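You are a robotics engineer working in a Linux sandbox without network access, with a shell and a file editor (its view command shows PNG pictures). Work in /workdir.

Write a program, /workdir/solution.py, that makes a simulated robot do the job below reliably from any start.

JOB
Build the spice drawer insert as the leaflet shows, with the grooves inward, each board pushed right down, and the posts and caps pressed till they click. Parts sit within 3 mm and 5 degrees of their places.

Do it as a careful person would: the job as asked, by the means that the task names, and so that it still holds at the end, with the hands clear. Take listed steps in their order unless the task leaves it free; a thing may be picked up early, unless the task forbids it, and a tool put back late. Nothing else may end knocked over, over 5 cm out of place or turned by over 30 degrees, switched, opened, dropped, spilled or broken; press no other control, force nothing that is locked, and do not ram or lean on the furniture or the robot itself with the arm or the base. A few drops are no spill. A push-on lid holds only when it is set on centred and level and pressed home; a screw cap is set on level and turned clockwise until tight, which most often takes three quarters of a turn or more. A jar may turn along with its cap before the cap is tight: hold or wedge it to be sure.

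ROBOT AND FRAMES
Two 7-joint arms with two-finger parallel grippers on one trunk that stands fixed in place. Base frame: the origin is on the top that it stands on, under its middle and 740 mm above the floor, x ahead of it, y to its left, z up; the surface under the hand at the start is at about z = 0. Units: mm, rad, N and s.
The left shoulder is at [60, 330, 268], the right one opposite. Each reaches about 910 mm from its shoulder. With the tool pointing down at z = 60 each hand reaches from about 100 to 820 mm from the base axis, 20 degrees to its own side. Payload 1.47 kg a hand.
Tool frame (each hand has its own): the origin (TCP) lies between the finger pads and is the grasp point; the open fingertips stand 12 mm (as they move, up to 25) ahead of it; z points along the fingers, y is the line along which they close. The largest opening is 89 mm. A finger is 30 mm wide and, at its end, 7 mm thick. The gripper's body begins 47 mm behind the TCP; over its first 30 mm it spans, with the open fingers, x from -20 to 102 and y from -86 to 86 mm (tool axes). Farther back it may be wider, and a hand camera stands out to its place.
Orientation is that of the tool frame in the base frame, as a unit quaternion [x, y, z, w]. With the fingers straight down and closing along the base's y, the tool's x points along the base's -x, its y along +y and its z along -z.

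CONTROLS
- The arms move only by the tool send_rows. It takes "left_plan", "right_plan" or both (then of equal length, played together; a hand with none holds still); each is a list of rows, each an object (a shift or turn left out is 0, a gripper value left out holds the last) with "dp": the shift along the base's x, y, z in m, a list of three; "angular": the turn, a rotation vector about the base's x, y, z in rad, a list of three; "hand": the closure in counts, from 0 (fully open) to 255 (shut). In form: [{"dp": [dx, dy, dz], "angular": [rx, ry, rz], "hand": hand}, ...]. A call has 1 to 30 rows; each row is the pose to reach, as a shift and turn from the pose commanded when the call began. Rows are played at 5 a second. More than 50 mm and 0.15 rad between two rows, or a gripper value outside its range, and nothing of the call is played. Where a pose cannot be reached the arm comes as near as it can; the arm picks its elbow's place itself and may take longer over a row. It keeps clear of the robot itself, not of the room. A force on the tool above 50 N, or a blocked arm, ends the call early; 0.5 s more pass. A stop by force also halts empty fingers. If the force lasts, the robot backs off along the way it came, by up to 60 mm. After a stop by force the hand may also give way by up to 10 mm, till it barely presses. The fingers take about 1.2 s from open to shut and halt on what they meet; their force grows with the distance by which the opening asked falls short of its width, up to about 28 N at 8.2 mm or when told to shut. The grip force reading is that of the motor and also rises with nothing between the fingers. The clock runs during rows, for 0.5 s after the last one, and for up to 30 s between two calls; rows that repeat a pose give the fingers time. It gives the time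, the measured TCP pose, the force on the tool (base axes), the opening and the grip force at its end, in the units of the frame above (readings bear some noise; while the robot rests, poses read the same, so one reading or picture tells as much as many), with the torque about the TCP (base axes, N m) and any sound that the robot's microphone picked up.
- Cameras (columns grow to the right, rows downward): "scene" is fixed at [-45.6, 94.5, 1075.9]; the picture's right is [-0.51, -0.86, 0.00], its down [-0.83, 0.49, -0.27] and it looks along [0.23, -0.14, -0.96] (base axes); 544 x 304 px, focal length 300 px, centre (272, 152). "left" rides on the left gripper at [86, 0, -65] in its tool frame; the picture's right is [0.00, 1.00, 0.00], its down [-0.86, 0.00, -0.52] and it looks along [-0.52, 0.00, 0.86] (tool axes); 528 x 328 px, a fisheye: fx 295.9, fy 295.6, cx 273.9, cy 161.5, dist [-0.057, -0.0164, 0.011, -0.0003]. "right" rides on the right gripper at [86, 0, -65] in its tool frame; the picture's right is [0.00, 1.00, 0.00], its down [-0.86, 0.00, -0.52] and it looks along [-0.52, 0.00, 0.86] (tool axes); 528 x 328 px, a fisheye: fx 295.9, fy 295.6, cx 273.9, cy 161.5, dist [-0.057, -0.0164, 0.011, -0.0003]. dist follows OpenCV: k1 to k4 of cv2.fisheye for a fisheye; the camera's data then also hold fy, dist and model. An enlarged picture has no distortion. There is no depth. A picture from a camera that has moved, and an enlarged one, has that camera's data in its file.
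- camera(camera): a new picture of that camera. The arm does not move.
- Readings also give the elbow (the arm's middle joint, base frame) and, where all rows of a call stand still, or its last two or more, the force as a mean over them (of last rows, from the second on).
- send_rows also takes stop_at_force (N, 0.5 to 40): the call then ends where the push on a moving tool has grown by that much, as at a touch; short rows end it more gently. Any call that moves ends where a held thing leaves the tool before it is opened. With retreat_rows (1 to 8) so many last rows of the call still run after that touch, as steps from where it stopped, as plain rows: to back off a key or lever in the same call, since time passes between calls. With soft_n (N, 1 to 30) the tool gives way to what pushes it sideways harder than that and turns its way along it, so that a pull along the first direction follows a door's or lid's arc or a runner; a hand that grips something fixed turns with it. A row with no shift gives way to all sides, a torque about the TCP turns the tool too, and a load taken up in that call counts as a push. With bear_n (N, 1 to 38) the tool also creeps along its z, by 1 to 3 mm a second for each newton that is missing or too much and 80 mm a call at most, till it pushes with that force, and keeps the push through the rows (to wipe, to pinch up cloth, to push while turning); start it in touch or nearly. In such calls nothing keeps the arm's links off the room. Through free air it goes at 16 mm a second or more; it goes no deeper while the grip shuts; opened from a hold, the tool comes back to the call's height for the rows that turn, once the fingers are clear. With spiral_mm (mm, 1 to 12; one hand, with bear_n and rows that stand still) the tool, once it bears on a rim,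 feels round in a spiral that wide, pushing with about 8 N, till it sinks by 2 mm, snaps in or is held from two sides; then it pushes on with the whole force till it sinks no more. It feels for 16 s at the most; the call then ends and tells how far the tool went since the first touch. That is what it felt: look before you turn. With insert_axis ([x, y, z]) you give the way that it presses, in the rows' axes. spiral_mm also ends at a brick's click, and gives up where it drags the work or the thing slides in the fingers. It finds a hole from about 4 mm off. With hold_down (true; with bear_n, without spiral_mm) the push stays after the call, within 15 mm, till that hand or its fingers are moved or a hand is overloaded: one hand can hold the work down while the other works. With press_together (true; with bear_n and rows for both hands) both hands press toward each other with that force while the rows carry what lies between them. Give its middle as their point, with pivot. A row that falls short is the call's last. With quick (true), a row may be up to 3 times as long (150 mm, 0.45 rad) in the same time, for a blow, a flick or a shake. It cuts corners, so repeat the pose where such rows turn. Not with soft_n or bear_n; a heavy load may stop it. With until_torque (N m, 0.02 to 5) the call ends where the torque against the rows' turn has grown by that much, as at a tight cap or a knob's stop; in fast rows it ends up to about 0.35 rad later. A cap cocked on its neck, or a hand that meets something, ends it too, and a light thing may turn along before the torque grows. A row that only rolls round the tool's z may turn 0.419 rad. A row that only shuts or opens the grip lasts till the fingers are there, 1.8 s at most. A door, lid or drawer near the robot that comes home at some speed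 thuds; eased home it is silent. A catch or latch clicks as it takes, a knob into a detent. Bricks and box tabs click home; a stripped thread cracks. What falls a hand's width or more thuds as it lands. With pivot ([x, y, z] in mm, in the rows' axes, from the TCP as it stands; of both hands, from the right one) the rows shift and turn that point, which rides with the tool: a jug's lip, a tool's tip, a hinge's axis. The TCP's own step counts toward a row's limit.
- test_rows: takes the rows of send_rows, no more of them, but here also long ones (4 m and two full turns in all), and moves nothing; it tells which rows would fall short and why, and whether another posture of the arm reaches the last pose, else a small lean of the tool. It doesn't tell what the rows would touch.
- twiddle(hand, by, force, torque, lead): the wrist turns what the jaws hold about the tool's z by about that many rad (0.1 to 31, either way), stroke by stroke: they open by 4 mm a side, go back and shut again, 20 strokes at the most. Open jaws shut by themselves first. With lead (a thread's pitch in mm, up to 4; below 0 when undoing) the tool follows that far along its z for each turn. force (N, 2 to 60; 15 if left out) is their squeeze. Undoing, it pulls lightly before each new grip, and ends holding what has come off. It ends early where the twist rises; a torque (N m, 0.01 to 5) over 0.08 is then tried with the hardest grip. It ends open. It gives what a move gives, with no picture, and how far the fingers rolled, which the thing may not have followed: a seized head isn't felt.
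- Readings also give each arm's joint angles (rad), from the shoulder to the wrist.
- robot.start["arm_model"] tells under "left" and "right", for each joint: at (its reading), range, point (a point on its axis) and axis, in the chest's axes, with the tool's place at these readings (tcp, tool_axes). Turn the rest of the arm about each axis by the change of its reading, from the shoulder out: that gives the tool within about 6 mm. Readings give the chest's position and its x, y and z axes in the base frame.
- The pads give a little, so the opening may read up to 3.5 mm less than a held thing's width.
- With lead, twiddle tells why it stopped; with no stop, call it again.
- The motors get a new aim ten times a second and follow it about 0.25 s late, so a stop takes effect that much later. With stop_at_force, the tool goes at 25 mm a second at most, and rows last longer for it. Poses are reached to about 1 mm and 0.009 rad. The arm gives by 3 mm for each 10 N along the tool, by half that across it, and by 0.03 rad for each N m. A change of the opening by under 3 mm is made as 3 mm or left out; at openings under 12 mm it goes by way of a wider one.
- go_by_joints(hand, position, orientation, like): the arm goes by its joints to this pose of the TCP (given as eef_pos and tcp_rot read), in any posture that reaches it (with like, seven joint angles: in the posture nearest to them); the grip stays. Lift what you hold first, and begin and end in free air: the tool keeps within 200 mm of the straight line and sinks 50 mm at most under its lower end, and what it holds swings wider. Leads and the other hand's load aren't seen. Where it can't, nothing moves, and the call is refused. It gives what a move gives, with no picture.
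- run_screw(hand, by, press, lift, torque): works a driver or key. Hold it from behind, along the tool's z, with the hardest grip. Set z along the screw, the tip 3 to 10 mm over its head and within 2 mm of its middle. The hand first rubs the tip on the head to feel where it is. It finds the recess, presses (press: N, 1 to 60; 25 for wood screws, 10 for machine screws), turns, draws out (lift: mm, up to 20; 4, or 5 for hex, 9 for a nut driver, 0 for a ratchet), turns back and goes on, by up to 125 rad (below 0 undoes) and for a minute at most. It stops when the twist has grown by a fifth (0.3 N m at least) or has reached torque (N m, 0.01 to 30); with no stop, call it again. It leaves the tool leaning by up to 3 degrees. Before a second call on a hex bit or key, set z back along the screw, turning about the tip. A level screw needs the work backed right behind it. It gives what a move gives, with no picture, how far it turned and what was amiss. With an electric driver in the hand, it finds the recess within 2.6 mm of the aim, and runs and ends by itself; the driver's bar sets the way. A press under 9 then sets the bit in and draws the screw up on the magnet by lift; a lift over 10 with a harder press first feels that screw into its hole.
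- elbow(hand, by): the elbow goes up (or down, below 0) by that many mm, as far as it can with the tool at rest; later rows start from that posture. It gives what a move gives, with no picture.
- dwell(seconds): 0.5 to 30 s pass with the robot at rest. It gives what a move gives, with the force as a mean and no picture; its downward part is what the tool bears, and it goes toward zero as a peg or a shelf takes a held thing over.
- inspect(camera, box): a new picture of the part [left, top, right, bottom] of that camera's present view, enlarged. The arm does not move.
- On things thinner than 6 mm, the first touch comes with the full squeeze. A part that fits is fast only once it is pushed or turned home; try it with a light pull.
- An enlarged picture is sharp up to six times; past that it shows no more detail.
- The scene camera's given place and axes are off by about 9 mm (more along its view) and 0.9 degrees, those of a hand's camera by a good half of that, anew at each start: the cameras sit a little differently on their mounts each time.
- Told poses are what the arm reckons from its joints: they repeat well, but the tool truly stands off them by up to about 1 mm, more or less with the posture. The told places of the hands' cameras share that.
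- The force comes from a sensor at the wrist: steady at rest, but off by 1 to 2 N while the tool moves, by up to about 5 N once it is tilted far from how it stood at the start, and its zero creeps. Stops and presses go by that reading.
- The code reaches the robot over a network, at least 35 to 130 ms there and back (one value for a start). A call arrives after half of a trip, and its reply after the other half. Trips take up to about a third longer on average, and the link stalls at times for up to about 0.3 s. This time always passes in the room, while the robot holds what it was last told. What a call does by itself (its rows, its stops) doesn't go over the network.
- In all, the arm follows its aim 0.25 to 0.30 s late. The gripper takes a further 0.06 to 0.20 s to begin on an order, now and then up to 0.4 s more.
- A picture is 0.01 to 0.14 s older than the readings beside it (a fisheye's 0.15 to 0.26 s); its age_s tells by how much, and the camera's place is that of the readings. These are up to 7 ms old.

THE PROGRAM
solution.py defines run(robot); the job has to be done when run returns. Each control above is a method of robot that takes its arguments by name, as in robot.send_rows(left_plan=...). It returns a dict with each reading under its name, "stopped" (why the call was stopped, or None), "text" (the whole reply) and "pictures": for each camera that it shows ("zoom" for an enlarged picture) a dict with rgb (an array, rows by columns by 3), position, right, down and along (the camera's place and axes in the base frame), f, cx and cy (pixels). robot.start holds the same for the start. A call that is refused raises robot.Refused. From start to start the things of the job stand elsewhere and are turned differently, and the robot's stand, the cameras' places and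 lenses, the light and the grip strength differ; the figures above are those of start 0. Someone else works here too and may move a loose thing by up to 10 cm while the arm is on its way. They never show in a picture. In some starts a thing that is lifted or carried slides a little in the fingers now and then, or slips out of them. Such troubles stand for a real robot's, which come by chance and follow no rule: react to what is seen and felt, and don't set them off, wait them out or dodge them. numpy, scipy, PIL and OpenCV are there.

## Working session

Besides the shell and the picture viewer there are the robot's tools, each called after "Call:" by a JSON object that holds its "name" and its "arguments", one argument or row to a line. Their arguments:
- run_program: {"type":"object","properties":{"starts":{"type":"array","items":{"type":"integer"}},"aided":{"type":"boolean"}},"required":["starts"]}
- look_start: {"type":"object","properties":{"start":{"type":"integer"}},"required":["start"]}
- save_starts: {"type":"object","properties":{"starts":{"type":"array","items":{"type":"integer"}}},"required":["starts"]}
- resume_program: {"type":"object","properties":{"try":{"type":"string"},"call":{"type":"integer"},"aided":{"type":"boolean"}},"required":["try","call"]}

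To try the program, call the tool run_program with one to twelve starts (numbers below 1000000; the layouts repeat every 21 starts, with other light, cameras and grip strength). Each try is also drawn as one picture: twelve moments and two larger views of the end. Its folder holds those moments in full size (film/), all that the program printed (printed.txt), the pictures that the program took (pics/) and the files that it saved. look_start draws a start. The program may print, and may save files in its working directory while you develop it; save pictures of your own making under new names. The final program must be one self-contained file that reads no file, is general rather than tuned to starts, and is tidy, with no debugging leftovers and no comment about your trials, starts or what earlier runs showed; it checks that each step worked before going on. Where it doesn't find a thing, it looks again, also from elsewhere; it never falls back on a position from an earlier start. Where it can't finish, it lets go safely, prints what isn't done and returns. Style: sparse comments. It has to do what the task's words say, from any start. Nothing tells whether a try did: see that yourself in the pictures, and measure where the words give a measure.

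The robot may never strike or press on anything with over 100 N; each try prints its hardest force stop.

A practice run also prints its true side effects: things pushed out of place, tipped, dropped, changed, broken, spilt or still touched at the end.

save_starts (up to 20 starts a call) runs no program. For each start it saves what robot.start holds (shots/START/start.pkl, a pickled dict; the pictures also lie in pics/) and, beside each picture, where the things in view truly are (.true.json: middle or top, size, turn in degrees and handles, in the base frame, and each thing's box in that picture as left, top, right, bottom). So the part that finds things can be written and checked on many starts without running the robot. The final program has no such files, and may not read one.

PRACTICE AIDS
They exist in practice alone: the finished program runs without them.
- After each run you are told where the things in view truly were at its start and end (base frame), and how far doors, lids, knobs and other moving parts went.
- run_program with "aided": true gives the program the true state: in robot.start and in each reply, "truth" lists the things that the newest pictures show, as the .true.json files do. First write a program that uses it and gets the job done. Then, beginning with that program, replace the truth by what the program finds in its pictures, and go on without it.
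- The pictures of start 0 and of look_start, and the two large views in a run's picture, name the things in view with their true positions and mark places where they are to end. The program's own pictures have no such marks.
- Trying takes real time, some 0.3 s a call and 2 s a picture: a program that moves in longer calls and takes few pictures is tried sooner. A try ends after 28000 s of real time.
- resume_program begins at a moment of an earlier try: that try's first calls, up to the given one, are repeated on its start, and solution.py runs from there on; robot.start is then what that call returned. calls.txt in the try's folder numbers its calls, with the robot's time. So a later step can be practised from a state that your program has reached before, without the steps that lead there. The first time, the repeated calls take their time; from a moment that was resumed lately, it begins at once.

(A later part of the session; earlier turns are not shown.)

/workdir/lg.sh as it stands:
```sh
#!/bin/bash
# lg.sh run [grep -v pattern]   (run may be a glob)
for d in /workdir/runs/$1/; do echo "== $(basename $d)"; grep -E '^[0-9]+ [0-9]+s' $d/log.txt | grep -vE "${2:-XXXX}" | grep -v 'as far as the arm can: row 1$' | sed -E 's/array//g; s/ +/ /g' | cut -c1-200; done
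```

```bash
cd /workdir && ./lg.sh 043_start36 'press|track|skipped' | sed -n '5,120p' | cut -c1-150
```

```text
84 108s STEP 0 post
84 108s slide 80 133 (([24., 0., 0.]), ([0. , 0. , 0.26]))
87 128s lower 2.3 [0.2 0. 0.5] [-0.02 0.04 0.01] False
90 132s STOP stopped in row 3 (right hand): the held thing left the tool; the commanded pose is now the measured one
96 138s base [-9.44 0.28 0. ] -12.5 [0.1, 1.0]
96 138s slid (([-9.44, 0.28, 0. ]), ([ 0. , 0. , -0.22])) 99
98 138s plan right post 0 [0. 0.5 0. ] [381. 190.] [-90. -0. -0.] [-91. -0. -0.]
103 144s examine post 1 (([-1.02, -1.4 , -0.01]), 0.2)
108 151s grip post 22 21.8 [-0.09 -0.54 0.53] [-0.4 -0.2 0.1]
114 157s align [ 0.74 -0.99 -41.06] [ 2.86 -2.94 -5.45]
116 160s SETBACK a post met something above its seat
117 162s STEP 0 post
121 167s lower 41.7 [-0.5 -0.4 0.9] [-0.05 -0.03 -0.02] False
125 170s plan right post 0 [0. 1. 0.] [ 258. -192.] [179. -0. -0.] [-91. -0. -0.]
130 172s examine post 0 None
130 172s SETBACK a post is not where it was
164 212s base [-0.93 1.16 0. ] 0.1 [0.92, 0.92, 0.39, 0.34]
164 212s missing {'short side': 1} [ 258.45 -191.77]
181 242s spot short side 22 [0.48, 0.48, 0.48, 0.47, 0.29]
181 242s slots 
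181 242s found short side 0.48 [ 274.99 -414.05 26.18] 0 tilt 3
181 242s loose [('capC', 4), ('long dividerB', 2), ('long sideB', 2), ('postL', 4), ('short dividerB', 3), ('short sideB', 1), ('short sideF', 1)]
181 242s STEP 0 post
183 242s plan right short side 0 [2.5 3. 0. ] [ 312. -415.] [-180. 0. -0.] [-180. 0. -0.]
187 262s measure 0.37 0.44 (([-3.86, -0.68, -0.03]), ([ 0. , 0. , -0.01]))
192 269s grip short side 9.3 8.2 [ 0.11 0.18 -0.58] [-0.1 -0.6 0.6]
197 276s lower 11.6 [-0.5 0. 1. ] [-0.01 -0.1 0. ] False
205 285s STEP 0 post
205 285s slide 99 138 (([ 0., 16., 0.]), ([0. , 0. , 0.31]))
208 291s lower 2.6 [-0.9 -1. 1.8] [ 0.13 -0.05 0.03] False
211 296s STOP stopped in row 3 (right hand): the held thing left the tool; the commanded pose is now the measured one
216 300s base [ 0.25 -16.22 0. ] -17.9 [0.06, 1.0]
216 300s slid (([ 0.25, -16.22, 0. ]), ([ 0. , 0. , -0.31])) 100
220 305s plan left post 0 [0.5 0.5 0.1] [320. 266.] [170. -30. -0.] [89. 60. 0.]
225 309s examine post 1 (([-1.87, 1.13, 0. ]), -0.4)
232 318s grip post 22 21.8 [-0.2 -0.31 0.38] [-0.1 -0.1 0.9]
238 330s lower 18.8 [0.6 0. 0.7] [ 0.06 0.05 -0.07] False
245 340s plan right post 0 [1.2 0.6 0. ] [ 262. -141.] [179. -15. 0.] [-91. -15. -0.]
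250 345s examine post 1 (([0.29, 1.23, 0.62]), -0.0)
255 352s grip post 22 21.8 [-0.35 -0.24 -0.15] [ 0. -0.2 0.8]
261 358s held post [1 1 2] yaw 0 tilt 0
261 358s align [ 0.8 -0.86 -41.36] [-1.21 2.13 -1.64]
265 362s held post [1 0 2] yaw 0 tilt 0
265 362s align [ 1.28 -0.2 -0.41] [-0.71 2.33 -1.85]
268 364s held post [ 1 -1 2] yaw 0 tilt 0
268 364s align [-0.76 -0.39 0.13] [-1.13 2.42 -1.35]
270 367s lower 1.9 [-0.3 -0.1 1.3] [-0.03 -0.04 0. ] False
274 370s heard: snap
278 375s STEP 1 post
278 375s slide 100 139 (([ 0., 16., 0.]), ([0. , 0. , 0.31]))
281 380s lower 2.4 [-1.4 -0.1 2.7] [-0.11 -0.1 -0.04] True
284 384s STOP stopped in row 3 (right hand): the held thing left the tool; the commanded pose is now the measured one
289 389s base [ -1.38 -15.12 0. ] -17.9 [0.08, 1.0]
289 389s slid (([ -1.38, -15.12, 0. ]), ([ 0. , 0. , -0.31])) 99
298 393s plan right post 10 [ 1. 0.5 20. ] [118. 125.] [-130. -0. -0.] [-121. -0. -0.]
304 402s examine post 1 (([4. , 2.44, 0. ]), -4.4)
309 409s grip post 22 21.8 [ 0.33 -0.08 -0.42] [-0.1 -0.2 0.6]
314 416s lower 19.3 [ 0.1 -0.3 0.5] [0.04 0.02 0.01] False
321 424s plan left post 1 [1.5 0.6 0.4] [ 252. -117.] [ 59. -22. -0.] [149. 68. 0.]
326 431s examine post 1 (([-1.9 , -1.62, 0. ]), -0.3)
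333 440s grip post 22 21.8 [ 0.36 -0.58 0.17] [-0.3 -0.4 0.3]
339 452s lower 21.7 [ 0.1 -0.7 0.9] [0.05 0.03 0.07] False
343 456s left hand out of reach, approached as far as the arm can: row 1 (row 1: the arm would meet the other arm; short by 8.0 mm and 0.0 rad)
365 471s lower 8.6 [ 0.1 -0.4 1. ] [0.05 0.02 0. ] False
365 471s drag post [ 255.17 -275.74 12.07] False 60 [21.92 12.02 0. ]
367 474s dragged [ 278.93 -263.72 108.78] [1.2 0.1 4.8]
386 488s lower -2.0 [ 0.1 -0.6 0.8] [0.07 0.02 0.01] False
386 488s drag post [ 277.09 -263.73 12.07] False 30 [24.99 -0.55 0. ]
388 491s dragged [ 302.63 -264.52 75.48] [ 0.2 -0.7 0.9]
402 496s SETBACK no post can be taken
432 529s base [ 0.17 -0.21 0. ] -0.1 [0.95, 0.95, 0.38, 0.08]
432 529s loose [('capC', 4), ('long dividerB', 2), ('long sideB', 2), ('postL', 3), ('short dividerB', 3), ('short sideB', 2)]
432 529s STEP 1 post
432 529s slide 99 138 (([ 0., 16., 0.]), ([0. , 0. , 0.31]))
436 550s lower 2.3 [ 0.5 -0.9 1.9] [0.03 0.07 0.03] False
439 555s STOP stopped in row 3 (right hand): the held thing left the tool; the commanded pose is now the measured one
444 561s base [ 0.04 -15.99 0. ] -17.9 [0.08, 1.0]
444 561s slid (([ 0.04, -15.99, 0. ]), ([ 0. , 0. , -0.31])) 99
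446 561s plan right post 0 [0. 0.5 0.8] [ 297. -231.] [-140. -30. -0.] [-61. 60. -0.]
451 566s examine post 1 (([0.3 , 1.12, 0. ]), 2.2)
458 576s grip post 22 21.8 [-0.1 -0.17 0.59] [ 0.4 -0.1 0.8]
464 587s lower 18.1 [ 0.4 -0.1 1.6] [-0.05 -0.02 -0.03] False
476 594s plan left post 2 [5.5 1.2 3.4] [ 219. -137.] [-151. -30. -0.] [179. -30. 0.]
482 601s examine post 1 (([ 1.45, -0.1 , 0.82]), -0.1)
487 608s grip post 22 21.8 [-0.11 -0.23 -0.29] [ 0.1 -0.1 0.3]
502 618s SETBACK the left hand cannot get to its place
503 618s STEP 1 post
517 623s SETBACK the left hand cannot get to its place
525 628s held post [-1 0 2] yaw -1 tilt 54
547 652s base [-0.02 0.13 0. ] -0.2 [0.96, 0.96, 0.51, 0.09]
547 652s STEP 1 post
563 662s SETBACK the left hand cannot get to its place
568 670s lower 18.8 [-0.6 0.4 1.4] [ 0.04 -0.08 -0.02] False
570 673s STEP 1 post
570 673s slide 99 138 (([ 0., 16., 0.]), ([0. , 0. , 0.31]))
575 684s STOP stopped in row 18 (right hand): the force on the tool passed its limit at 66 N (the readings are from after the stop); the commanded pos
575 684s SETBACK stopped in row 18 (right hand): the force on the tool passed its limit at 66 N (the readings are from after the stop); the commanded 
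577 693s STEP 1 post
579 693s plan right post 0 [2.5 0.8 0.8] [ 264. -144.] [149. -30. 0.] [179. -30. -0.]
584 697s examine post 0 None
584 697s SETBACK a post is not where it was
618 737s base [-0.04 0.21 0. ] 0.1 [0.94, 0.94, 0.22, 0.19]
618 737s loose [('capC', 4), ('long dividerB', 2), ('long sideB', 2), ('postL', 3), ('short dividerB', 3), ('short sideB', 2)]
618 737s STEP 1 post
624 752s plan right post 4 [1. 3.4 0.1] [ 292. -211.] [-70. 52. -0.] [-151. -38. -0.]
629 758s examine post 1 (([-2.03, 2.58, 0. ]), 4.8)
634 764s grip post 22 21.8 [-0.12 0.7 -0.65] [-0.3 0. 1.9]
640 776s lower 18.3 [0.7 0.4 1.6] [-0.03 -0.07 -0.03] False
653 783s plan left post 1 [5.5 0.9 3.3] [ 254. -109.] [ 29. -30. -0.] [179. -30. -0.]
658 790s examine post 1 (([ 1.2 , 2.38, -0.64]), 0.3)
663 797s grip post 22 21.8 [-0.13 0.78 -0.17] [-0.7 -0.2 0.4]
678 806s SETBACK the left hand cannot get to its place
679 807s STEP 1 post
693 811s SETBACK the left hand cannot get to its place
698 818s lower 38.8 [0.1 0.1 0.2] [-0.01 -0.02 0.02] False
700 821s STEP 1 post
```

```bash
cd /workdir && ./lg.sh 043_start25 'press|track|align|held|skipped' | sed -n '/STEP 2 post/,/STEP 3 post/p' | head -40 | cut -c1-170; ./lg.sh 043_start36 | head -5; grep -h -E "slid|left the tool" runs/041_start15/log.txt runs/043_start28/log.txt runs/043_start37/log.txt runs/043_start31/log.txt| sed -E 's/array//g; s/ +/ /g'| cut -c1-120
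```

```text
211 267s STEP 2 post
226 271s plan left post 24 [ 7.8 5.2 20. ] [ 20. 157.] [180. 15. 0.] [86. 15. 0.]
232 282s examine post 1 (([0.1 , 1.68, 0. ]), 1.7)
237 290s STOP stopped in row 1 (left hand): the force on the tool passed its limit at 50 N (the readings are from after the stop); the commanded pose is now the measured 
237 290s SETBACK stopped in row 1 (left hand): the force on the tool passed its limit at 50 N (the readings are from after the stop); the commanded pose is now the measur
239 294s STEP 2 post
247 303s plan left post 1 [ 5.7 4.1 20. ] [155. 269.] [-100. 50. 0.] [116. 50. -0.]
251 314s left hand out of reach, approached as far as the arm can: row 15 (row 15: the arm would meet the robot's body; short by 8.0 mm and 0.0 rad)
258 324s SETBACK there is no clear way
260 326s STEP 2 post
269 328s plan left post 7 [11.1 5.9 20. ] [159. 276.] [-10. 55. -0.] [116. 55. 0.]
274 335s examine post 1 (([-0.14, 0.97, 0. ]), -2.7)
279 343s grip post 75 74.8 [ 0.12 -0.14 0.39] [-0.1 -0.4 -0.1]
285 356s lower 19.2 [-0.2 1. 0.4] [-0.09 -0.03 -0.05] False
292 371s plan left post 0 [1.5 1. 0.9] [ 300. -170.] [ 26. -22. -0.] [146. 68. 0.]
297 377s examine post 1 (([0.88, 0.42, 0. ]), -0.3)
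304 386s grip post 22 22.1 [-0.48 -0.43 -0.13] [0.1 0.1 0.1]
310 400s lower 19.2 [0. 0.5 0.6] [-0.04 0.05 -0.13] False
315 410s left hand out of reach, approached as far as the arm can: row 12 (row 12: joint 6, 7 at its end (1 is at the shoulder); short by 6.0 mm and 0.017 rad)
320 411s left hand out of reach, approached as far as the arm can: row 1 (row 1: joint 6, 7 at its end (1 is at the shoulder); short by 9.0 mm and 0.0 rad)
325 418s plan right post 0 [0. 0.6 0. ] [ 305. -249.] [146. -0. -0.] [176. -0. -0.]
330 423s examine post 1 (([-1.54, 0.48, -0.37]), -0.3)
335 430s grip post 22 22.1 [-0.37 0.36 -0.76] [ 0.1 -0.1 -0.1]
346 440s lower 1.0 [0. 0.1 0.3] [-0.01 0.01 -0.01] False
352 446s heard: snap
357 451s STEP 3 post
== 043_start36
55 73s cal left 4 [ 242.79 -191.16 11.96] 85.88 1.0 [ 1.58 0.48 -2.22 0.88 -2.72 -3.21]
84 108s cal right 6 [ 242.9 -191.33 12.07] 86.14 0.98 [ 0.71 -0.41 -9.9 11.33 -8.42 -4.79]
84 108s loose [('capC', 4), ('long dividerB', 2), ('long sideB', 2), ('postL', 3), ('postS', 1), ('short dividerB', 3), ('short sideB', 1)]
84 108s STEP 0 post
84 109s slide 81 137 (([20., 8., 0.]), ([0. , 0. , 0.31]))
90 135s STOP stopped in row 3 (right hand): the held thing left the tool; the commanded pose is now the measured one
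96 141s slid (([-19.37, -7.66, 0. ]), ([ 0. , 0. , -0.31])) 81
138 193s slide 82 135 (([32., 4., 0.]), ([0. , 0. , 0.21]))
144 202s STOP stopped in row 3 (right hand): the held thing left the tool; the commanded pose is now the measured one
149 207s slid (([-10.07, 1.4 , 0. ]), ([ 0. , 0. , -0.13])) 113
205 275s slide 113 140 (([28., 20., 0.]), ([0., 0., 0.]))
215 288s slid (([ 0.41, -0.59, 0. ]), ([0. , 0. , 0.03])) 147
88 111s slide 92 133 (([-4., 32., 0.]), ([ 0. , 0. , -0.31]))
94 136s STOP stopped in row 3 (right hand): the held thing left the tool; the commanded pose is now the measured one
99 141s slid (([ -2.91, -10.63, 0. ]), ([0. , 0. , 0.2])) 109
995 1247s STOP stopped in row 1 (right hand): the held thing left the tool; the commanded pose is now the measured one
82 99s slide 101 131 (([-8., 32., 0.]), ([ 0. , 0. , -0.31]))
88 124s STOP stopped in row 3 (right hand): the held thing left the tool; the commanded pose is now the measured one
93 129s slid (([ -1.5 , -10.23, 0. ]), ([0. , 0. , 0.19])) 111
81 93s slide 123 147 (([28., 4., 0.]), ([0., 0., 0.]))
87 117s STOP stopped in row 3 (right hand): the held thing left the tool; the commanded pose is now the measured one
92 122s slid (([-5.34, 5.54, 0. ]), ([0. , 0. , 0.07])) 150
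```

View /workdir/runs/043_start25/film.png

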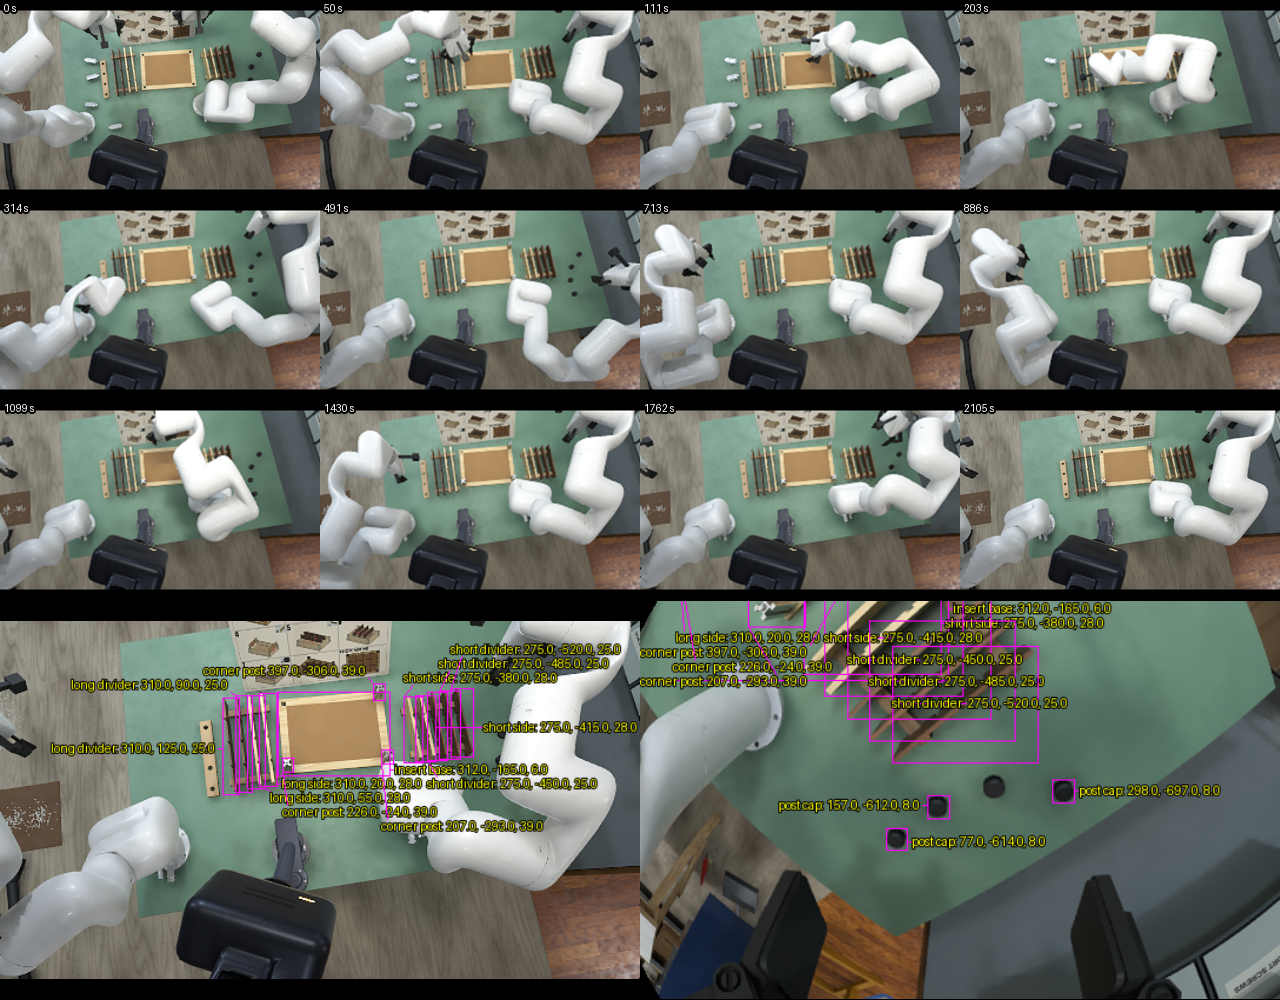

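```bash
cd /workdir && wc -l src/*.py && cat mk.sh && cat src/a_core.py
```

```text
   220 src/a_core.py
   276 src/b_see.py
   230 src/c_parts.py
   203 src/c_stray.py
   175 src/d_arm.py
    87 src/e_room.py
   921 src/f_job.py
  2112 total
#!/bin/bash
cd /workdir; cat src/[a-z]*.py $@ exp/devwrap.py > solution.py; python -m py_compile solution.py; wc -l solution.py
"""Builds the spice drawer insert: posts, sides, dividers and caps, in the leaflet's order."""
import collections
import contextlib
import copy
import functools
import itertools

import cv2
import numpy as np
from scipy.ndimage import gaussian_filter1d
from scipy.spatial.transform import Rotation

DOWN = np.diag([-1.0, 1.0, -1.0])
LENS = np.array([[0.0, -0.8561, -0.5168, 86.2], [1.0, 0.0, 0.0, 0.0],
                 [0.0, -0.5168, 0.8561, -64.6], [0.0, 0.0, 0.0, 1.0]])
MOUNT_PRIOR = (0.5, 0.5, 0.5, 0.25, 0.25, 0.25)
TIP = 25.3
TABLE = (-70, 650, -770, 405)
COLUMN = (60, 330)


class Trouble(Exception):
    """A step did not go as planned."""


class Short(Trouble):
    """An arm could not follow its path."""


class Lost(Trouble):
    """A part is not where it was last seen."""


class Stuck(Lost):
    """No part of a kind can be taken."""


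# ---------------------------------------------------------------- geometry

def rot(axis, deg):
    return Rotation.from_euler(axis, deg, degrees=True).as_matrix()


def frame(p=(0, 0, 0), R=None):
    T = np.eye(4)
    T[:3, 3] = p
    if R is not None:
        T[:3, :3] = R
    return T


def flat(x, y, yaw=0.0, z=0.0):
    return frame((x, y, z), rot('z', yaw))


def inv(T):
    return frame(-T[:3, :3].T @ T[:3, 3], T[:3, :3].T)


def apply(T, P):
    return np.asarray(P, float) @ T[:3, :3].T + T[:3, 3]


def moved(T, dx=0.0, dy=0.0, dz=0.0):
    return frame((dx, dy, dz)) @ T


def at_height(T, z):
    return moved(T, dz=z - T[2, 3])


def twist(v):
    """Frame from a shift in mm and a rotation vector in mrad."""
    return frame(v[:3], Rotation.from_rotvec(np.asarray(v[3:6]) / 1000).as_matrix())


def gap(A, B):
    """Shift and rotation vector that take A to B."""
    return B[:3, 3] - A[:3, 3], Rotation.from_matrix(B[:3, :3] @ A[:3, :3].T).as_rotvec()


def near(A, B, mm, deg):
    d, w = gap(A, B)
    return norm(d) <= mm and norm(w) <= np.radians(deg)


def blend(A, B, t):
    d, w = gap(A, B)
    return frame(A[:3, 3] + t * d, Rotation.from_rotvec(t * w).as_matrix() @ A[:3, :3])


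def nudged(T, v):
    """T shifted by v[:3] and turned about its own origin by the rotation vector v[3:]."""
    return frame(T[:3, 3] + v[:3], Rotation.from_rotvec(v[3:]).as_matrix() @ T[:3, :3])


def fill(path, step, turn):
    """Poses along a path, after its first one, at most a step and a turn apart."""
    poses = []
    for A, B in zip(path, path[1:]):
        d, w = gap(A, B)
        n = int(np.ceil(max(norm(d) / step, norm(w) / turn) - 1e-6))
        poses += [blend(A, B, k / n) for k in range(1, n + 1)]
    return poses


def thinned(path, n):
    return [path[k] for k in np.unique(np.linspace(0, len(path) - 1, n).round().astype(int))]


def norm(v):
    return np.linalg.norm(v, axis=-1)


def wrap(deg, period=360.0):
    return (deg + period / 2) % period - period / 2


def yaw_of(T):
    return np.degrees(np.arctan2(T[1, 0], T[0, 0]))


def wrist(yaw, lean=0.0, roll=0.0):
    """Tool axes; a positive lean raises the camera's side, and without a roll the jaws close level."""
    return Rotation.from_euler('ZYX', (yaw, lean, roll), degrees=True).as_matrix() @ DOWN


def wrist_angles(T):
    R = T[:3, :3] @ DOWN
    yaw = np.degrees(np.arctan2(-R[0, 1], R[1, 1]) if abs(R[2, 1]) < abs(R[2, 0]) else np.arctan2(R[1, 0], R[0, 0]))
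    R = rot('z', -yaw) @ R
    return np.r_[yaw, np.degrees(np.arctan2(-R[(2, 1), (0, 2)], R[(0, 1), (0, 1)]))]


def eye_pose(eye, yaw, lean):
    R = wrist(yaw, lean)
    return frame(np.asarray(eye, float) - R @ LENS[:3, 3], R)


def view_pose(point, dist, yaw, lean, above=6.0):
    """Tool pose from which the point shows a little above the picture's middle."""
    R = wrist(yaw, lean)
    a = np.radians(above)
    return frame(np.asarray(point, float) - R @ apply(LENS, (0, -dist * np.sin(a), dist * np.cos(a))), R)


def within(T, P, a, b):
    q = apply(inv(T), P)
    return (np.abs(q[..., 0]) < a) & (np.abs(q[..., 1]) < b)


def box(lo, hi):
    lo, hi = np.array(lo, float), np.array(hi, float)
    return frame((lo + hi) / 2), np.abs(hi - lo) / 2


def posed(T, boxes):
    return [(T @ B, half) for B, half in boxes]


def skin(boxes, step):
    """Points on the faces of the boxes."""
    points = []
    for T, half in boxes:
        P = np.stack(np.meshgrid(*(np.linspace(-h, h, int(2 * h / step) + 2) for h in half)), -1).reshape(-1, 3)
        points.append(apply(T, P[(np.abs(P) > half - 1e-6).any(1)]))
    return np.concatenate(points)


def inside(P, boxes, grow=0.0):
    """Which points lie in one of the boxes."""
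    out = np.zeros(P.shape[:-1], bool)
    for T, half in boxes:
        out |= (np.abs(apply(inv(T), P)) < half + grow).all(-1)
    return out


def hidden(eye, P, boxes, grow=0.0):
    """Which points lie behind one of the boxes as seen from the eye."""
    out = np.zeros(P.shape[:-1], bool)
    for T, half in boxes:
        o = (eye - T[:3, 3]) @ T[:3, :3]
        d = (P - eye) @ T[:3, :3]
        d = np.where(np.abs(d) < 1e-9, 1e-9, d)
        a, b = (-half - grow - o) / d, (half + grow - o) / d
        near, far = np.minimum(a, b).max(-1), np.maximum(a, b).min(-1)
        out |= (near < far) & (far > 0) & (near < 1)
    return out


def tip_reach(width):
    return float(np.interp(width, [0, 25, 47, 68, 89], [24.6, TIP, 23.6, 19.2, 12.3]))


def finger_boxes(width):
    tip, y, boxes = tip_reach(width), width / 2, []
    for s in (1, -1):
        boxes += [box((-16.5, s * y, tip - 42), (16.5, s * (y + 7), tip)),
                  box((-8, s * y, tip - 42), (8, s * (y + 13), tip - 11)),
                  box((-17, s * y, tip - 62), (17, s * (y + 19), tip - 36)),
                  box((-17, s * y, tip - 95), (17, s * min(y + 53, 87), tip - 58))]
    return boxes


def hand_boxes(width):
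    """The fingers, the gripper, its camera and the wrist."""
    return finger_boxes(width) + [box((-30, -56, -62), (30, 56, -35)), box((-41, -56, -152), (41, 56, -60)),
                                  box((-60, -25, -118), (-30, 25, -73)), box((38, -30, -125), (116, 30, -62)),
                                  box((60, -30, -62), (104, 30, -44)), box((-46, -46, -292), (46, 46, -150))]


@functools.lru_cache
def hand_points(width):
    boxes = hand_boxes(width)
    return np.r_[skin(boxes[:8], 7), skin(boxes[8:-1], 10), skin(boxes[-1:], 16)]


RING = np.array([rot('z', a) @ ((76, 0, -247) + rot('y', b) @ (52, 0, 0)) for a in range(0, 360, 8) for b in range(0, 360, 20)])
```

```bash
cd /workdir && cat src/d_arm.py
```

```text
# ---------------------------------------------------------------- arms

class Arm:
    """One arm: keeps track of the commanded pose and turns paths into rows."""

    def __init__(self, robot, name):
        self.robot, self.name = robot, name
        self.side = 1 if name == 'left' else -1
        self.shoulder = np.add(robot.start['chest position'], robot.start['arm_model'][name]['point'][0])
        self.camera = Camera()
        self.offset, self.looks = np.zeros(6), 0
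        self.load, self.parked, self.clicked = None, False, False
        self.read(robot.start)
        self.aim = self.pose

    def read(self, reply):
        key = self.name + '_'
        self.reading = frame(reply[key + 'eef_pos'], Rotation.from_quat(reply[key + 'tcp_rot']).as_matrix())
        self.pose = nudged(self.reading, self.offset)
        self.force = np.array(reply[key + 'ft_force'], float)
        self.torque = np.array(reply[key + 'wrist_torque'], float)
        self.width = float(reply[key + 'grip_width'])
        self.joints = np.array(reply[key + 'joint angles'], float)
        self.elbow = np.array(reply[key + 'elbow'], float)
        snap, pop = (reply['text'].partition('heard')[2].rfind(sound) for sound in ('snap', 'pop'))
        self.clicked = self.clicked if snap == pop else snap > pop
        self.resting = False

    def rows(self, poses, hand=None):
        rows = []
        for T in poses:
            d, w = gap(self.aim, T)
            rows.append({'dp': (d / 1000).tolist(), 'angular': w.tolist()})
            if hand is not None:
                rows[-1]['hand'] = round(float(np.clip((88.7 - hand) / 0.3495, 0, 255)))
        return {self.name + '_plan': rows}

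    def send(self, poses, hand=None, **options):
        """Plays one call; returns whether it ended at a touch that was asked for."""
        try:
            reply = self.robot.send_rows(**self.rows(poses, hand), **options)
        except self.robot.Refused as why:
            raise Trouble(f'a move was refused: {why}') from None
        self.read(reply)
        stop = reply['stopped'] or ''
        short = 'out of reach' in reply['text']
        self.aim = self.pose if stop or short or options.keys() & {'bear_n', 'soft_n'} else poses[-1]
        if self.load and ('left the tool' in stop or self.width < self.load.kind.width / 3):
            name, self.load = self.load.kind.name, None
            raise Lost(f'a {name} slipped out of the fingers')
        if 'left the tool' in stop:
            return self.follow(poses[-1:], 14, hand=hand)
        if short:
            raise Short(f'the {self.name} arm fell short')
        if stop and 'as much as was asked' not in stop:
            raise Trouble(stop)
        return bool(stop)

    def follow(self, path, step=36.0, turn=0.14, hand=None, **options):
        """Moves along straight lines through the poses; True where a touch ended it."""
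        poses = fill([self.aim] + list(path), step, turn) or [self.aim]
        for chunk in np.array_split(np.arange(len(poses)), -(-len(poses) // 22)):
            if self.send([poses[k] for k in chunk], hand, **options):
                return True
        d, w = gap(self.aim, self.pose)
        if norm(self.force) < 3:
            self.aim = blend(self.aim, self.pose, 1.0 if norm(d) > 2.5 or norm(w) > 0.02 else 0.25)
        return False

    def reaches(self, path, hand=None):
        """True if the arm can follow the path, False if it cannot take its last pose at all, else None."""
        try:
            text = self.robot.test_rows(**self.rows(path, hand))['text']
        except self.robot.Refused:
            return None
        return True if 'every row is in reach' in text else False if 'no clear posture' in text else None

    def points(self, T, opening):
        """Points on the hand and on the ring where the forearm may end: on the shoulder's side, unless the tool leans far."""
        inward = np.cross(np.cross((0, 0, 1), apply(T, (0, 0, -247)) - self.shoulder), T[:3, 2]) @ T[:3, :3]
        ring = RING[(RING[:, :2] @ inward[:2] > -10 * norm(inward)) | (RING @ T[2, :3] < 247 * -T[2, 2] - 75)]
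        return apply(T, np.r_[hand_points(round(opening)), ring])

    def rise(self, height):
        with contextlib.suppress(Short):
            self.follow([moved(self.aim, dz=height)], 14)

    def open_to(self, width):
        self.send([self.aim], hand=width)

    def shut(self, **options):
        self.send([self.aim] * (8 if options else 1), hand=-1, **options)

    def jump(self, T, like):
        """Goes by the joints to a pose in free air, in the posture nearest to the given one."""
        try:
            reply = self.robot.go_by_joints(hand=self.name, position=T[:3, 3].tolist(), like=list(like),
                                            orientation=Rotation.from_matrix(T[:3, :3]).as_quat().tolist())
        except self.robot.Refused:
            return False
        self.read(reply)
        self.aim = self.pose
        return not reply['stopped']

    def rest(self):
        if not self.resting:
            self.read(self.robot.dwell(seconds=0.5))
            self.resting = True

    def look(self):
        """A picture at rest; it also ties the arm's readings to the frame in which the cameras are told."""
        self.rest()
        view = View(self.robot.camera(camera=self.name)['pictures'][self.name], self.camera, self.width)
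        self.looks += 1
        change = (np.concatenate(gap(self.reading, view.tool)) - self.offset) / min(self.looks, 6)
        self.offset = self.offset + change
        self.pose, self.aim = view.tool, nudged(self.aim, change)
        return view

    def zoom(self, view, P, margin=8):
        """An enlarged picture of the part of the view that holds the points, or None."""
        uv = view.px(P)
        uv = uv[view.inside(uv, -margin)]
        if not len(uv):
            return None
        half = min(max(np.ptp(uv, axis=0).max() / 2 + margin, 36), 160)
        mid = np.clip((uv.min(0) + uv.max(0)) / 2, half, view.size - 1 - half)
        reply = self.robot.inspect(camera=self.name, box=[int(v) for v in (*(mid - half), *(mid + half))])
        return View(reply['pictures']['zoom'], self.camera, self.width)

    def bearing(self, T):
        """How far the wrist is turned from where the camera faces the shoulder, which is the end of its range."""
        x, y = T[:2, 3] - self.shoulder[:2]
        return (wrist_angles(T)[0] - np.degrees(np.arctan2(y, x))) % 360

    def swing(self, A, B, delay=0.0):
        """Poses from A to B that keep off the arm's column and turn the wrist the way that its range allows.

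        The delay is the share of the way, at each end, on which the tool doesn't turn.
        """
        angles, turn = wrist_angles(A), wrist_angles(B) - wrist_angles(A)
        (x0, y0), (x1, y1) = A[:2, 3] - self.shoulder[:2], B[:2, 3] - self.shoulder[:2]
        turn[0] = self.bearing(B) - self.bearing(A) + wrap(np.degrees(np.arctan2(y1, x1) - np.arctan2(y0, x0)))
        n = int(max(np.abs(turn).max() / 7 / (1 - 2 * delay), norm(B[:3, 3] - A[:3, 3]) / 30)) + 1
        poses = []
        for t in np.arange(1, n) / n:
            s = np.clip((t - delay) / (1 - 2 * delay), 0, 1)
            T = frame(blend(A, B, t)[:3, 3], wrist(*(angles + s * turn)))
            poses.append(self.outward(T, min(250, self.radius(A) + 10 * n * t, self.radius(B) + 10 * n * (1 - t))))
        return [A] + poses + [B]

    def radius(self, T):
        """How far the nearer of fingertips and wrist is from the column."""
        return norm(apply(T, ((0, 0, TIP), (0, 0, -247)))[:, :2] - self.shoulder[:2]).min()

    def outward(self, T, radius):
        out = apply(T, (0, 0, -100))[:2] - self.shoulder[:2]
        return moved(T, *(out / norm(out) * max(0, radius - self.radius(T))))

    def strain(self, T):
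        """A cost for how awkward the pose is; infinite where it is plainly out of reach."""
        out = apply(T, (0, 0, -247)) - self.shoulder
        twisted = abs(self.bearing(T) - 180)
        if norm(out) > 725 or norm(out[:2]) < 130 or twisted > 168:
            return np.inf
        return 0.5 * (twisted / 90) ** 3 + max(0, norm(out) - 620) / 25 + max(0, 260 - norm(out[:2])) / 40

    def wound(self):
        return bool((np.abs(self.joints[:5:2]) > (2.4, 1.75, 1.75)).any())

    def lift_elbow(self):
        if self.elbow[2] < 400:
            self.read(self.robot.elbow(hand=self.name, by=300))
```

```bash
cd /workdir && sed -n 1,330p src/f_job.py
```

```text
# ---------------------------------------------------------------- the bench

OPEN, SAG, HOVER = 89, 12, 60
POSTURE = (0, -0.4, 0, 2.0, 0, 1.5, -1.57)
SURVEY = {'right': [((310, -180, 440), -90, 24), ((335, 75, 370), -90, 24), ((300, -445, 350), -90, 24),
                    ((440, -510, 400), -100, 8), ((140, -590, 400), -160, 24)],
          'left': [((150, 160, 420), 70, 24), ((440, 190, 420), 90, 24)]}
CALIBRATION = {'right': [((70, -90, 300), -60, 30), ((-60, -10, 290), -25, 0), ((0, 130, 300), -90, 0),
                         ((0, 80, 230), -100, 35), ((110, 0, 260), -175, 0), ((60, 20, 210), -100, 35)],
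               'left': [((-40, 110, 300), 20, 20), ((0, 60, 240), 90, 35), ((-20, 130, 300), -90, 0),
                        ((90, 20, 280), 170, 10)]}
RING_VIEWS = (-60, 50), (-60, 0), (0, 0), (60, 0), (60, 50), (0, 45)
HAUNTS = (340, -470), (360, 130), (230, 250)


class Bench:
    """Knows where things are, and moves the hands among them."""

    def __init__(self, robot):
        self.arms = self.left, self.right = Arm(robot, 'left'), Arm(robot, 'right')
        self.ground = ground_heights(self.arms)
        self.base, self.loose, self.fitted = None, [], []

    def busy(self):
        return next((arm for arm in self.arms if arm.load), None)

    def boxes(self, base=None, but=None):
        base = self.base if base is None else base
        return [b for things, T in ((self.loose, np.eye(4)), (self.fitted, base)) for thing in things if thing is not but for b in thing.boxes(T)]

    def solids(self, but=None):
        return [] if self.base is None else self.boxes(but=but) + posed(self.base, BASE_BODY)

    def relief(self, but=None):
        return Relief(self.ground, self.solids(but))

    def go(self, arm, T, hand=None):
        """Takes a hand, with what it holds, over everything to the pose."""
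        self.park(self.arms[arm is self.left])
        if not self.travel(arm, T, hand):
            self.home(arm)
            if not self.travel(arm, T, hand):
                raise Trouble('there is no clear way')

    def above(self, arm, T, height, hand, least):
        """Takes a hand over the pose: to the height and opening that are wished, or else to those that were tested."""
        self.park(self.arms[arm is self.left])
        if not self.travel(arm, moved(T, dz=height), hand):
            self.go(arm, moved(T, dz=HOVER), least)

    def travel(self, arm, T, hand=None, relief=None):
        path = self.way(arm, T, max(arm.width, hand or 0), arm.load, relief or self.relief())
        if not path:
            return False
        arm.parked = False
        try:
            arm.follow(path, hand=hand)
        except Short:
            return False
        arm.lift_elbow()
        return True

    def way(self, arm, T, opening, load, relief, lead=(), then=()):
        """A clear path to the pose that the arm can follow, between a lead and a sequel if they are given, or None."""
        A = lead[-1] if lead else arm.aim
        load = skin(load.boxes(), 6) if load else np.zeros((0, 3))
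        wide = [at_height(arm.outward(Q, 340), max(Q[2, 3], 200)) for Q in (A, T)]
        for via, delay in (([], 0), (wide, 0), ([], 0.3), (wide, 0.4)):
            poses = [Q for a, b in zip([A] + via, via + [T]) for Q in arm.swing(a, b, delay)]
            path = relief.over(poses, [np.r_[arm.points(Q, opening), apply(moved(Q, dz=-SAG), load)] for Q in poses])
            if path:
                verdict = arm.reaches([*lead, *thinned(path, 30 - len(lead) - len(then)), *then], opening)
                if verdict is not None:
                    return path if verdict else None
        return None

    def approach(self, arm, T, opening, load, relief, lead=()):
        """A few poses that lead over to the pose, down to it and up again, or None if the arm has no leeway there."""
        inward = (arm.shoulder - T[:3, 3]) * (1, 1, 0)
        then = [moved(T, *(4 * inward / norm(inward) - (0, 0, 2))), moved(T, dz=HOVER)]
        path = self.way(arm, then[-1], opening, load, relief, lead, then)
        return path and thinned(path, 10) + then

    def home(self, arm):
        """Takes the arm to its usual posture, high above the table."""
        T = frame((330, 330 * arm.side, 360), wrist(90 * arm.side))
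        if not self.travel(arm, T):
            arm.rise(360 - arm.aim[2, 3])
        arm.parked = False
        arm.jump(T, POSTURE)

    def park(self, arm):
        if not arm.parked:
            T = frame((290, 510 * arm.side, 330), wrist(130 * arm.side))
            if not self.travel(arm, T) or arm.wound():
                self.home(arm)
                self.travel(arm, T)
            arm.parked = True

    def wake(self):
        for arm in self.arms:
            x, y, _ = arm.pose[:3, 3]
            arm.follow([frame((min(x, 380), y, 370), arm.pose[:3, :3])], 45, hand=OPEN)
        for arm in self.arms:
            arm.jump(frame((330, 330 * arm.side, 350), wrist(90 * arm.side)), POSTURE)

    def visit(self, arm, T, relief):
        """Takes the hand to the pose if it can be there."""
        hand = None if arm.load else OPEN
        return arm.strain(T) + relief.crowding(arm.points(T, OPEN)) < np.inf and self.travel(arm, T, hand, relief)

    def tour(self, arm, poses, insist=False):
        """Pictures from those of the poses that the arm can take, if it is to insist also by way of its home."""
        views, relief = [], self.relief()
        self.park(self.arms[arm is self.left])
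        if arm.wound():
            self.home(arm)
        for T in poses:
            there = self.visit(arm, T, relief)
            if insist and not there:
                self.home(arm)
                there = self.visit(arm, T, relief)
            if there:
                views.append(arm.look().without(arm.load))
            else:
                log('skipped view', T[:3, 3], relief.crowding(arm.points(T, OPEN)))
        return views

    def survey(self, turn):
        return [view for arm in (self.left, self.right) for view in self.tour(
            arm, [eye_pose(eye, yaw + turn, lean) for eye, yaw, lean in SURVEY[arm.name]], True)]

    def get_to_know(self, turn):
        """Finds the base, learns how the cameras sit, maps the table and finds the parts."""
        views = self.survey(turn)
        self.base = next((T for T in map(spot_base, views[2:] + views[:2]) if T is not None), None)
        if self.base is None:
            raise Lost('the base was not found')
        self.ground, self.loose = ground_heights(self.arms, views, self.base), []
        for arm in (self.left, self.right):
            poses = [eye_pose(self.base[:3, 3] + offset, yaw, lean) for offset, yaw, lean in CALIBRATION[arm.name]]
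            more = self.tour(arm, poses)
            base, share = fit(more, BASE_EDGES, self.base, (0, 1, 2, 5), (14, 11, 8, 5, 3, 2, 1.2, 1.2), camera=arm.camera)
            log('cal', arm.name, len(more), base[:3, 3], round(yaw_of(base), 2), round(share, 2), arm.camera.mount)
            if share < 0.85 or len(more) < 3:
                arm.camera.mount = np.zeros(6)
                raise Lost('the base did not show clearly')
            self.base = base
        self.ground = ground_heights(self.arms, views, self.base)
        self.note(views, BOARDS)
        log('loose', sorted(collections.Counter(t.kind.name + t.kind.__class__.__name__[0] for t in self.loose).items()))

    def ring(self, point, turn):
        """Pictures of a place from several sides."""
        arm = self.left if point[1] > 60 else self.right
        yaw = np.degrees(np.arctan2(*(arm.shoulder[:2] - point)[::-1])) + turn
        return self.tour(arm, [view_pose((*point, 30), 310, yaw + side, lean) for side, lean in RING_VIEWS])

    def missing(self):
        wanted = collections.Counter(kind.name for kind, _ in STEPS[len(self.fitted):])
        return wanted - collections.Counter(thing.kind.name for thing in self.loose)

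    def take_stock(self, turn):
        """Looks over the table again for the base and the loose parts, and for missing ones first where the hand was."""
        places = [arm.pose[:2, 3] for arm in self.arms if not arm.parked] + [self.base[:2, 3], *HAUNTS]
        views = self.survey(turn)
        self.find_base(views)
        if self.busy():
            return
        self.loose = [thing for thing in self.loose if thing.kind in BOARDS]
        self.note(views)
        for place in places:
            if not self.missing():
                break
            log('missing', dict(self.missing()), place)
            views += self.ring(place, turn)
            self.note(views)
            while self.seek(views):
                self.note(views)
        log('loose', sorted(collections.Counter(t.kind.name + t.kind.__class__.__name__[0] for t in self.loose).items()))

    def seek(self, views):
        """Looks for a missing board in any attitude; True if one was found."""
        boards = [board for board in BOARDS if board.name in self.missing()]
        if not boards:
            return False
        traces = [Traces(view, self.solids()) for view in views]
        edges = spot_edges(traces, self.relief())
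        found = [(*Slab(board).spot(traces, edges), board) for board in boards]
        found += [(0.4, thing.pose, thing.kind) for view in views[::-1]
                  for thing in spot_boards(view, self.base, self.solids(), [board for board in boards if board.grooves])]
        rating, T, board = max(found, key=lambda f: f[0])
        if rating > 0.34:
            P = skin(posed(T, board.body), 6)
            sunk = self.base[2, 3] * within(self.base, P, 146, 106) - P[:, 2]
            self.loose.append(astray(board, moved(T, dz=np.clip(sunk.max(), 0, 4))))
            log('found', board.name, round(rating, 2), (T @ board.body[0][0])[:3, 3], round(yaw_of(T)), 'tilt', round(np.degrees(np.arccos(T[2, 2]))), data=_state(self))
        return rating > 0.34

    def fit_base(self, views, T, reaches):
        """How well the views show the base and its fitted sides near that pose, and where."""
        outline = copy.copy(BASE_EDGES)
        for thing in self.fitted:
            if thing.kind in (LONG_SIDE, SHORT_SIDE):
                outline.join(thing.kind.sparse, thing.pose)
        return fit(views, outline, T, LEVEL, reaches, posed(frame((0, 0, -1)), self.boxes(T)))[::-1]

    def find_base(self, views):
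        views, found = [view for view in views if view.camera is self.right.camera], []
        spotted = [spot_base(view, len(self.fitted) > 6) for view in views[:4]]
        spotted = [at_height(T, self.base[2, 3]) @ flat(0, 0, 180 * (abs(wrap(yaw_of(T) - yaw_of(self.base))) > 90))
                   for T in spotted if T is not None]
        for shift in ((0, 0, 0), *itertools.product((14, -14), (14, -14), (4, -4))):
            for T in [self.base] + spotted:
                found.append(self.fit_base(views, self.fit_base(views, T @ flat(*shift), (12, 8, 5))[1], (5, 3, 2, 1.2)))
            share, T = max(found, key=lambda f: f[0])
            if share > 0.75:
                break
        log('base', gap(self.base, T)[0], round(yaw_of(T) - yaw_of(self.base), 1), [round(f[0], 2) for f in found])
        if share < 0.55:
            raise Lost('the base was not found')
        self.base = T

    def floor(self, kind, T):
        """The height of what a post or cap rests on there."""
        if within(self.base, T[:3, 3], 150, 110):
            return self.base[2, 3]
        return 1.0 if kind is STANDING and self.ground_at(T, 16) > 0 else 0.0

    def ground_at(self, T, reach):
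        (x, y), n = np.round((T[:2, 3] - ROOM[::2]) / 2).astype(int), reach // 2
        return self.ground[y - n:y + n + 1, x - n:x + n + 1].max()

    def note(self, views, boards=()):
        """Lists the loose posts and caps anew, and upright boards of the given kinds."""
        self.loose, found = [thing for thing in self.loose if not isinstance(thing.kind, Small)], []
        known = [b for thing in self.fitted for b in thing.boxes(self.base)]
        for view in views:
            found += [(2 + thing.kind.length / 1000 - norm(thing.pose[:2, 3] - view.eye[:2]) / 10000, thing)
                      for thing in spot_boards(view, self.base, known, boards)]
            if view.smalls is None:
                view.smalls = [(score, kind, T) for kind in (LYING, STANDING, CAP) for score, T in kind.spot(view, view.area)]
            found += [(score - norm(T[:2, 3] - view.eye[:2]) / 1000, Thing(kind, at_height(T, self.floor(kind, T))))
                      for score, kind, T in view.smalls if not hidden(view.eye, apply(T, (0, 0, kind.top)), known, 3)]
        for _, thing in sorted(found, key=lambda f: -f[0]):
            P = skin([(B, half * 0.7) for B, half in thing.boxes()], 8)
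            if ((thing.kind not in BOARDS or thing.kind.name in self.missing()) and self.ground_at(thing.pose, 8) <= 20
                    and not inside(P, self.boxes(), 3).any()):
                self.loose.append(thing)

    def track(self, view):
        """Measures the base anew, if enough of it is in view; False where it is not in its place."""
        if view.shows(apply(self.base, BASE_EDGES.P)).sum() < 60:
            log('track: not in view')
            return True
        starts = [(0, 0, 6), (0, 0, 2), (3, 0, 3), (-3, 0, 3), (0, 3, 3), (0, -3, 3)]
        share, base = max((self.fit_base([view], self.base @ flat(x, y), (reach, min(reach, 3), 1.5, 1.2)) for x, y, reach in starts),
                          key=lambda f: f[0])
        log('track', gap(self.base, base)[0], round(yaw_of(base) - yaw_of(self.base), 2), round(share, 2))
        if share > 0.45:
            self.base = base
        return share > 0.45

    def examine(self, arm, thing):
        """The pose of a part that is about where it is listed, or None."""
        view, kind, T = arm.look(), thing.kind, thing.pose
        if isinstance(kind, Fallen):
            return kind.measure(view, T, self.solids(but=thing))
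        if kind in BOARDS:
            seen = kind.measure(view, T)
            return kind.spot(view, T) if seen is None else seen
        zoom = arm.zoom(view, kind.corners(T, 8))
        if zoom is None:
            return None
        turns = tuple(yaw_of(T) + np.arange(-12, 13, 4)) if kind is not CAP else (yaw_of(T),)
        starts = [Q for _, Q in kind.spot(zoom, around(T, 65), T[2, 3], 1, 1.0, turns) if norm(gap(T, Q)[0]) < 12]
        seen = next((Q for Q in (kind.measure(zoom, Q) for Q in starts + [T]) if Q is not None), None)
        log('examine', kind.name, len(starts), None if seen is None else (gap(T, seen)[0], round(wrap(yaw_of(seen) - yaw_of(T)), 1)), data=(kind.__class__.__name__, T, seen))
        return seen


# ---------------------------------------------------------------- a board into its grooves

RIM, STRIDE = 55.5, 2.4
ALONG, ACROSS, SKEW, DEPTH, DIP = np.eye(5)


class Entry:
    """Feels a tipped board into its grooves, one end after the other.

    A state tells where the first end's lower corner is (along, across, below the rim) and how the other one differs.
    """

    def __init__(self, arm, goal):
        self.arm, self.size = arm, np.array([arm.load.kind.length / 2, 0, -arm.load.kind.height])
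        self.state = -12 * (DEPTH + DIP)
        for yaw in (0, 180):
            self.held = arm.load.pose @ flat(0, 0, yaw)
            self.seat = goal @ self.held
            if arm.reaches([self.tool(self.state), self.tool(6 * DEPTH - 12 * DIP)]):
                break
        self.move(self.state)
        self.force, self.torque = arm.force, arm.torque

    def tool(self, state):
        along, across, skew, depth, dip = state
        R = Rotation.from_rotvec((0, -dip / 2 / self.size[0], -skew / 2 / self.size[0])).as_matrix()
        return self.seat @ frame(self.size + (along, across, RIM - depth), R) @ frame(-self.size) @ inv(self.held)

    def move(self, *states):
        self.state = states[-1]
        self.arm.send([self.tool(state) for state in states + states[-1:]])

    def bears(self, end):
        """The upward force on the first (1) or the other (-1) end."""
        other = self.held[:3, 3] + self.held[:3, :3] @ (self.size * (-end, 1, 1))
        moment = self.arm.torque - self.torque - np.cross(self.arm.pose[:3, :3] @ other / 1000, self.arm.force - self.force)
        return -end * moment @ self.seat[:3, 1] * 500 / self.size[0]

    def probe(self, end, aside, down, strides):
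        """Lowers an end by so many strides, trying further places to the sides as long as it comes to rest."""
        for shift in (0, 1, -2, 3, -4, 5, -6, 7, -8):
            if shift:
                lifted = self.state - 6 * down
                self.move(lifted, lifted + shift * aside, lifted + shift * aside, self.state + shift * aside)
            while self.bears(end) < 1.3:
                if strides == 0:
                    log('probe', end, self.state)
                    return True
                self.move(self.state + STRIDE * down)
```

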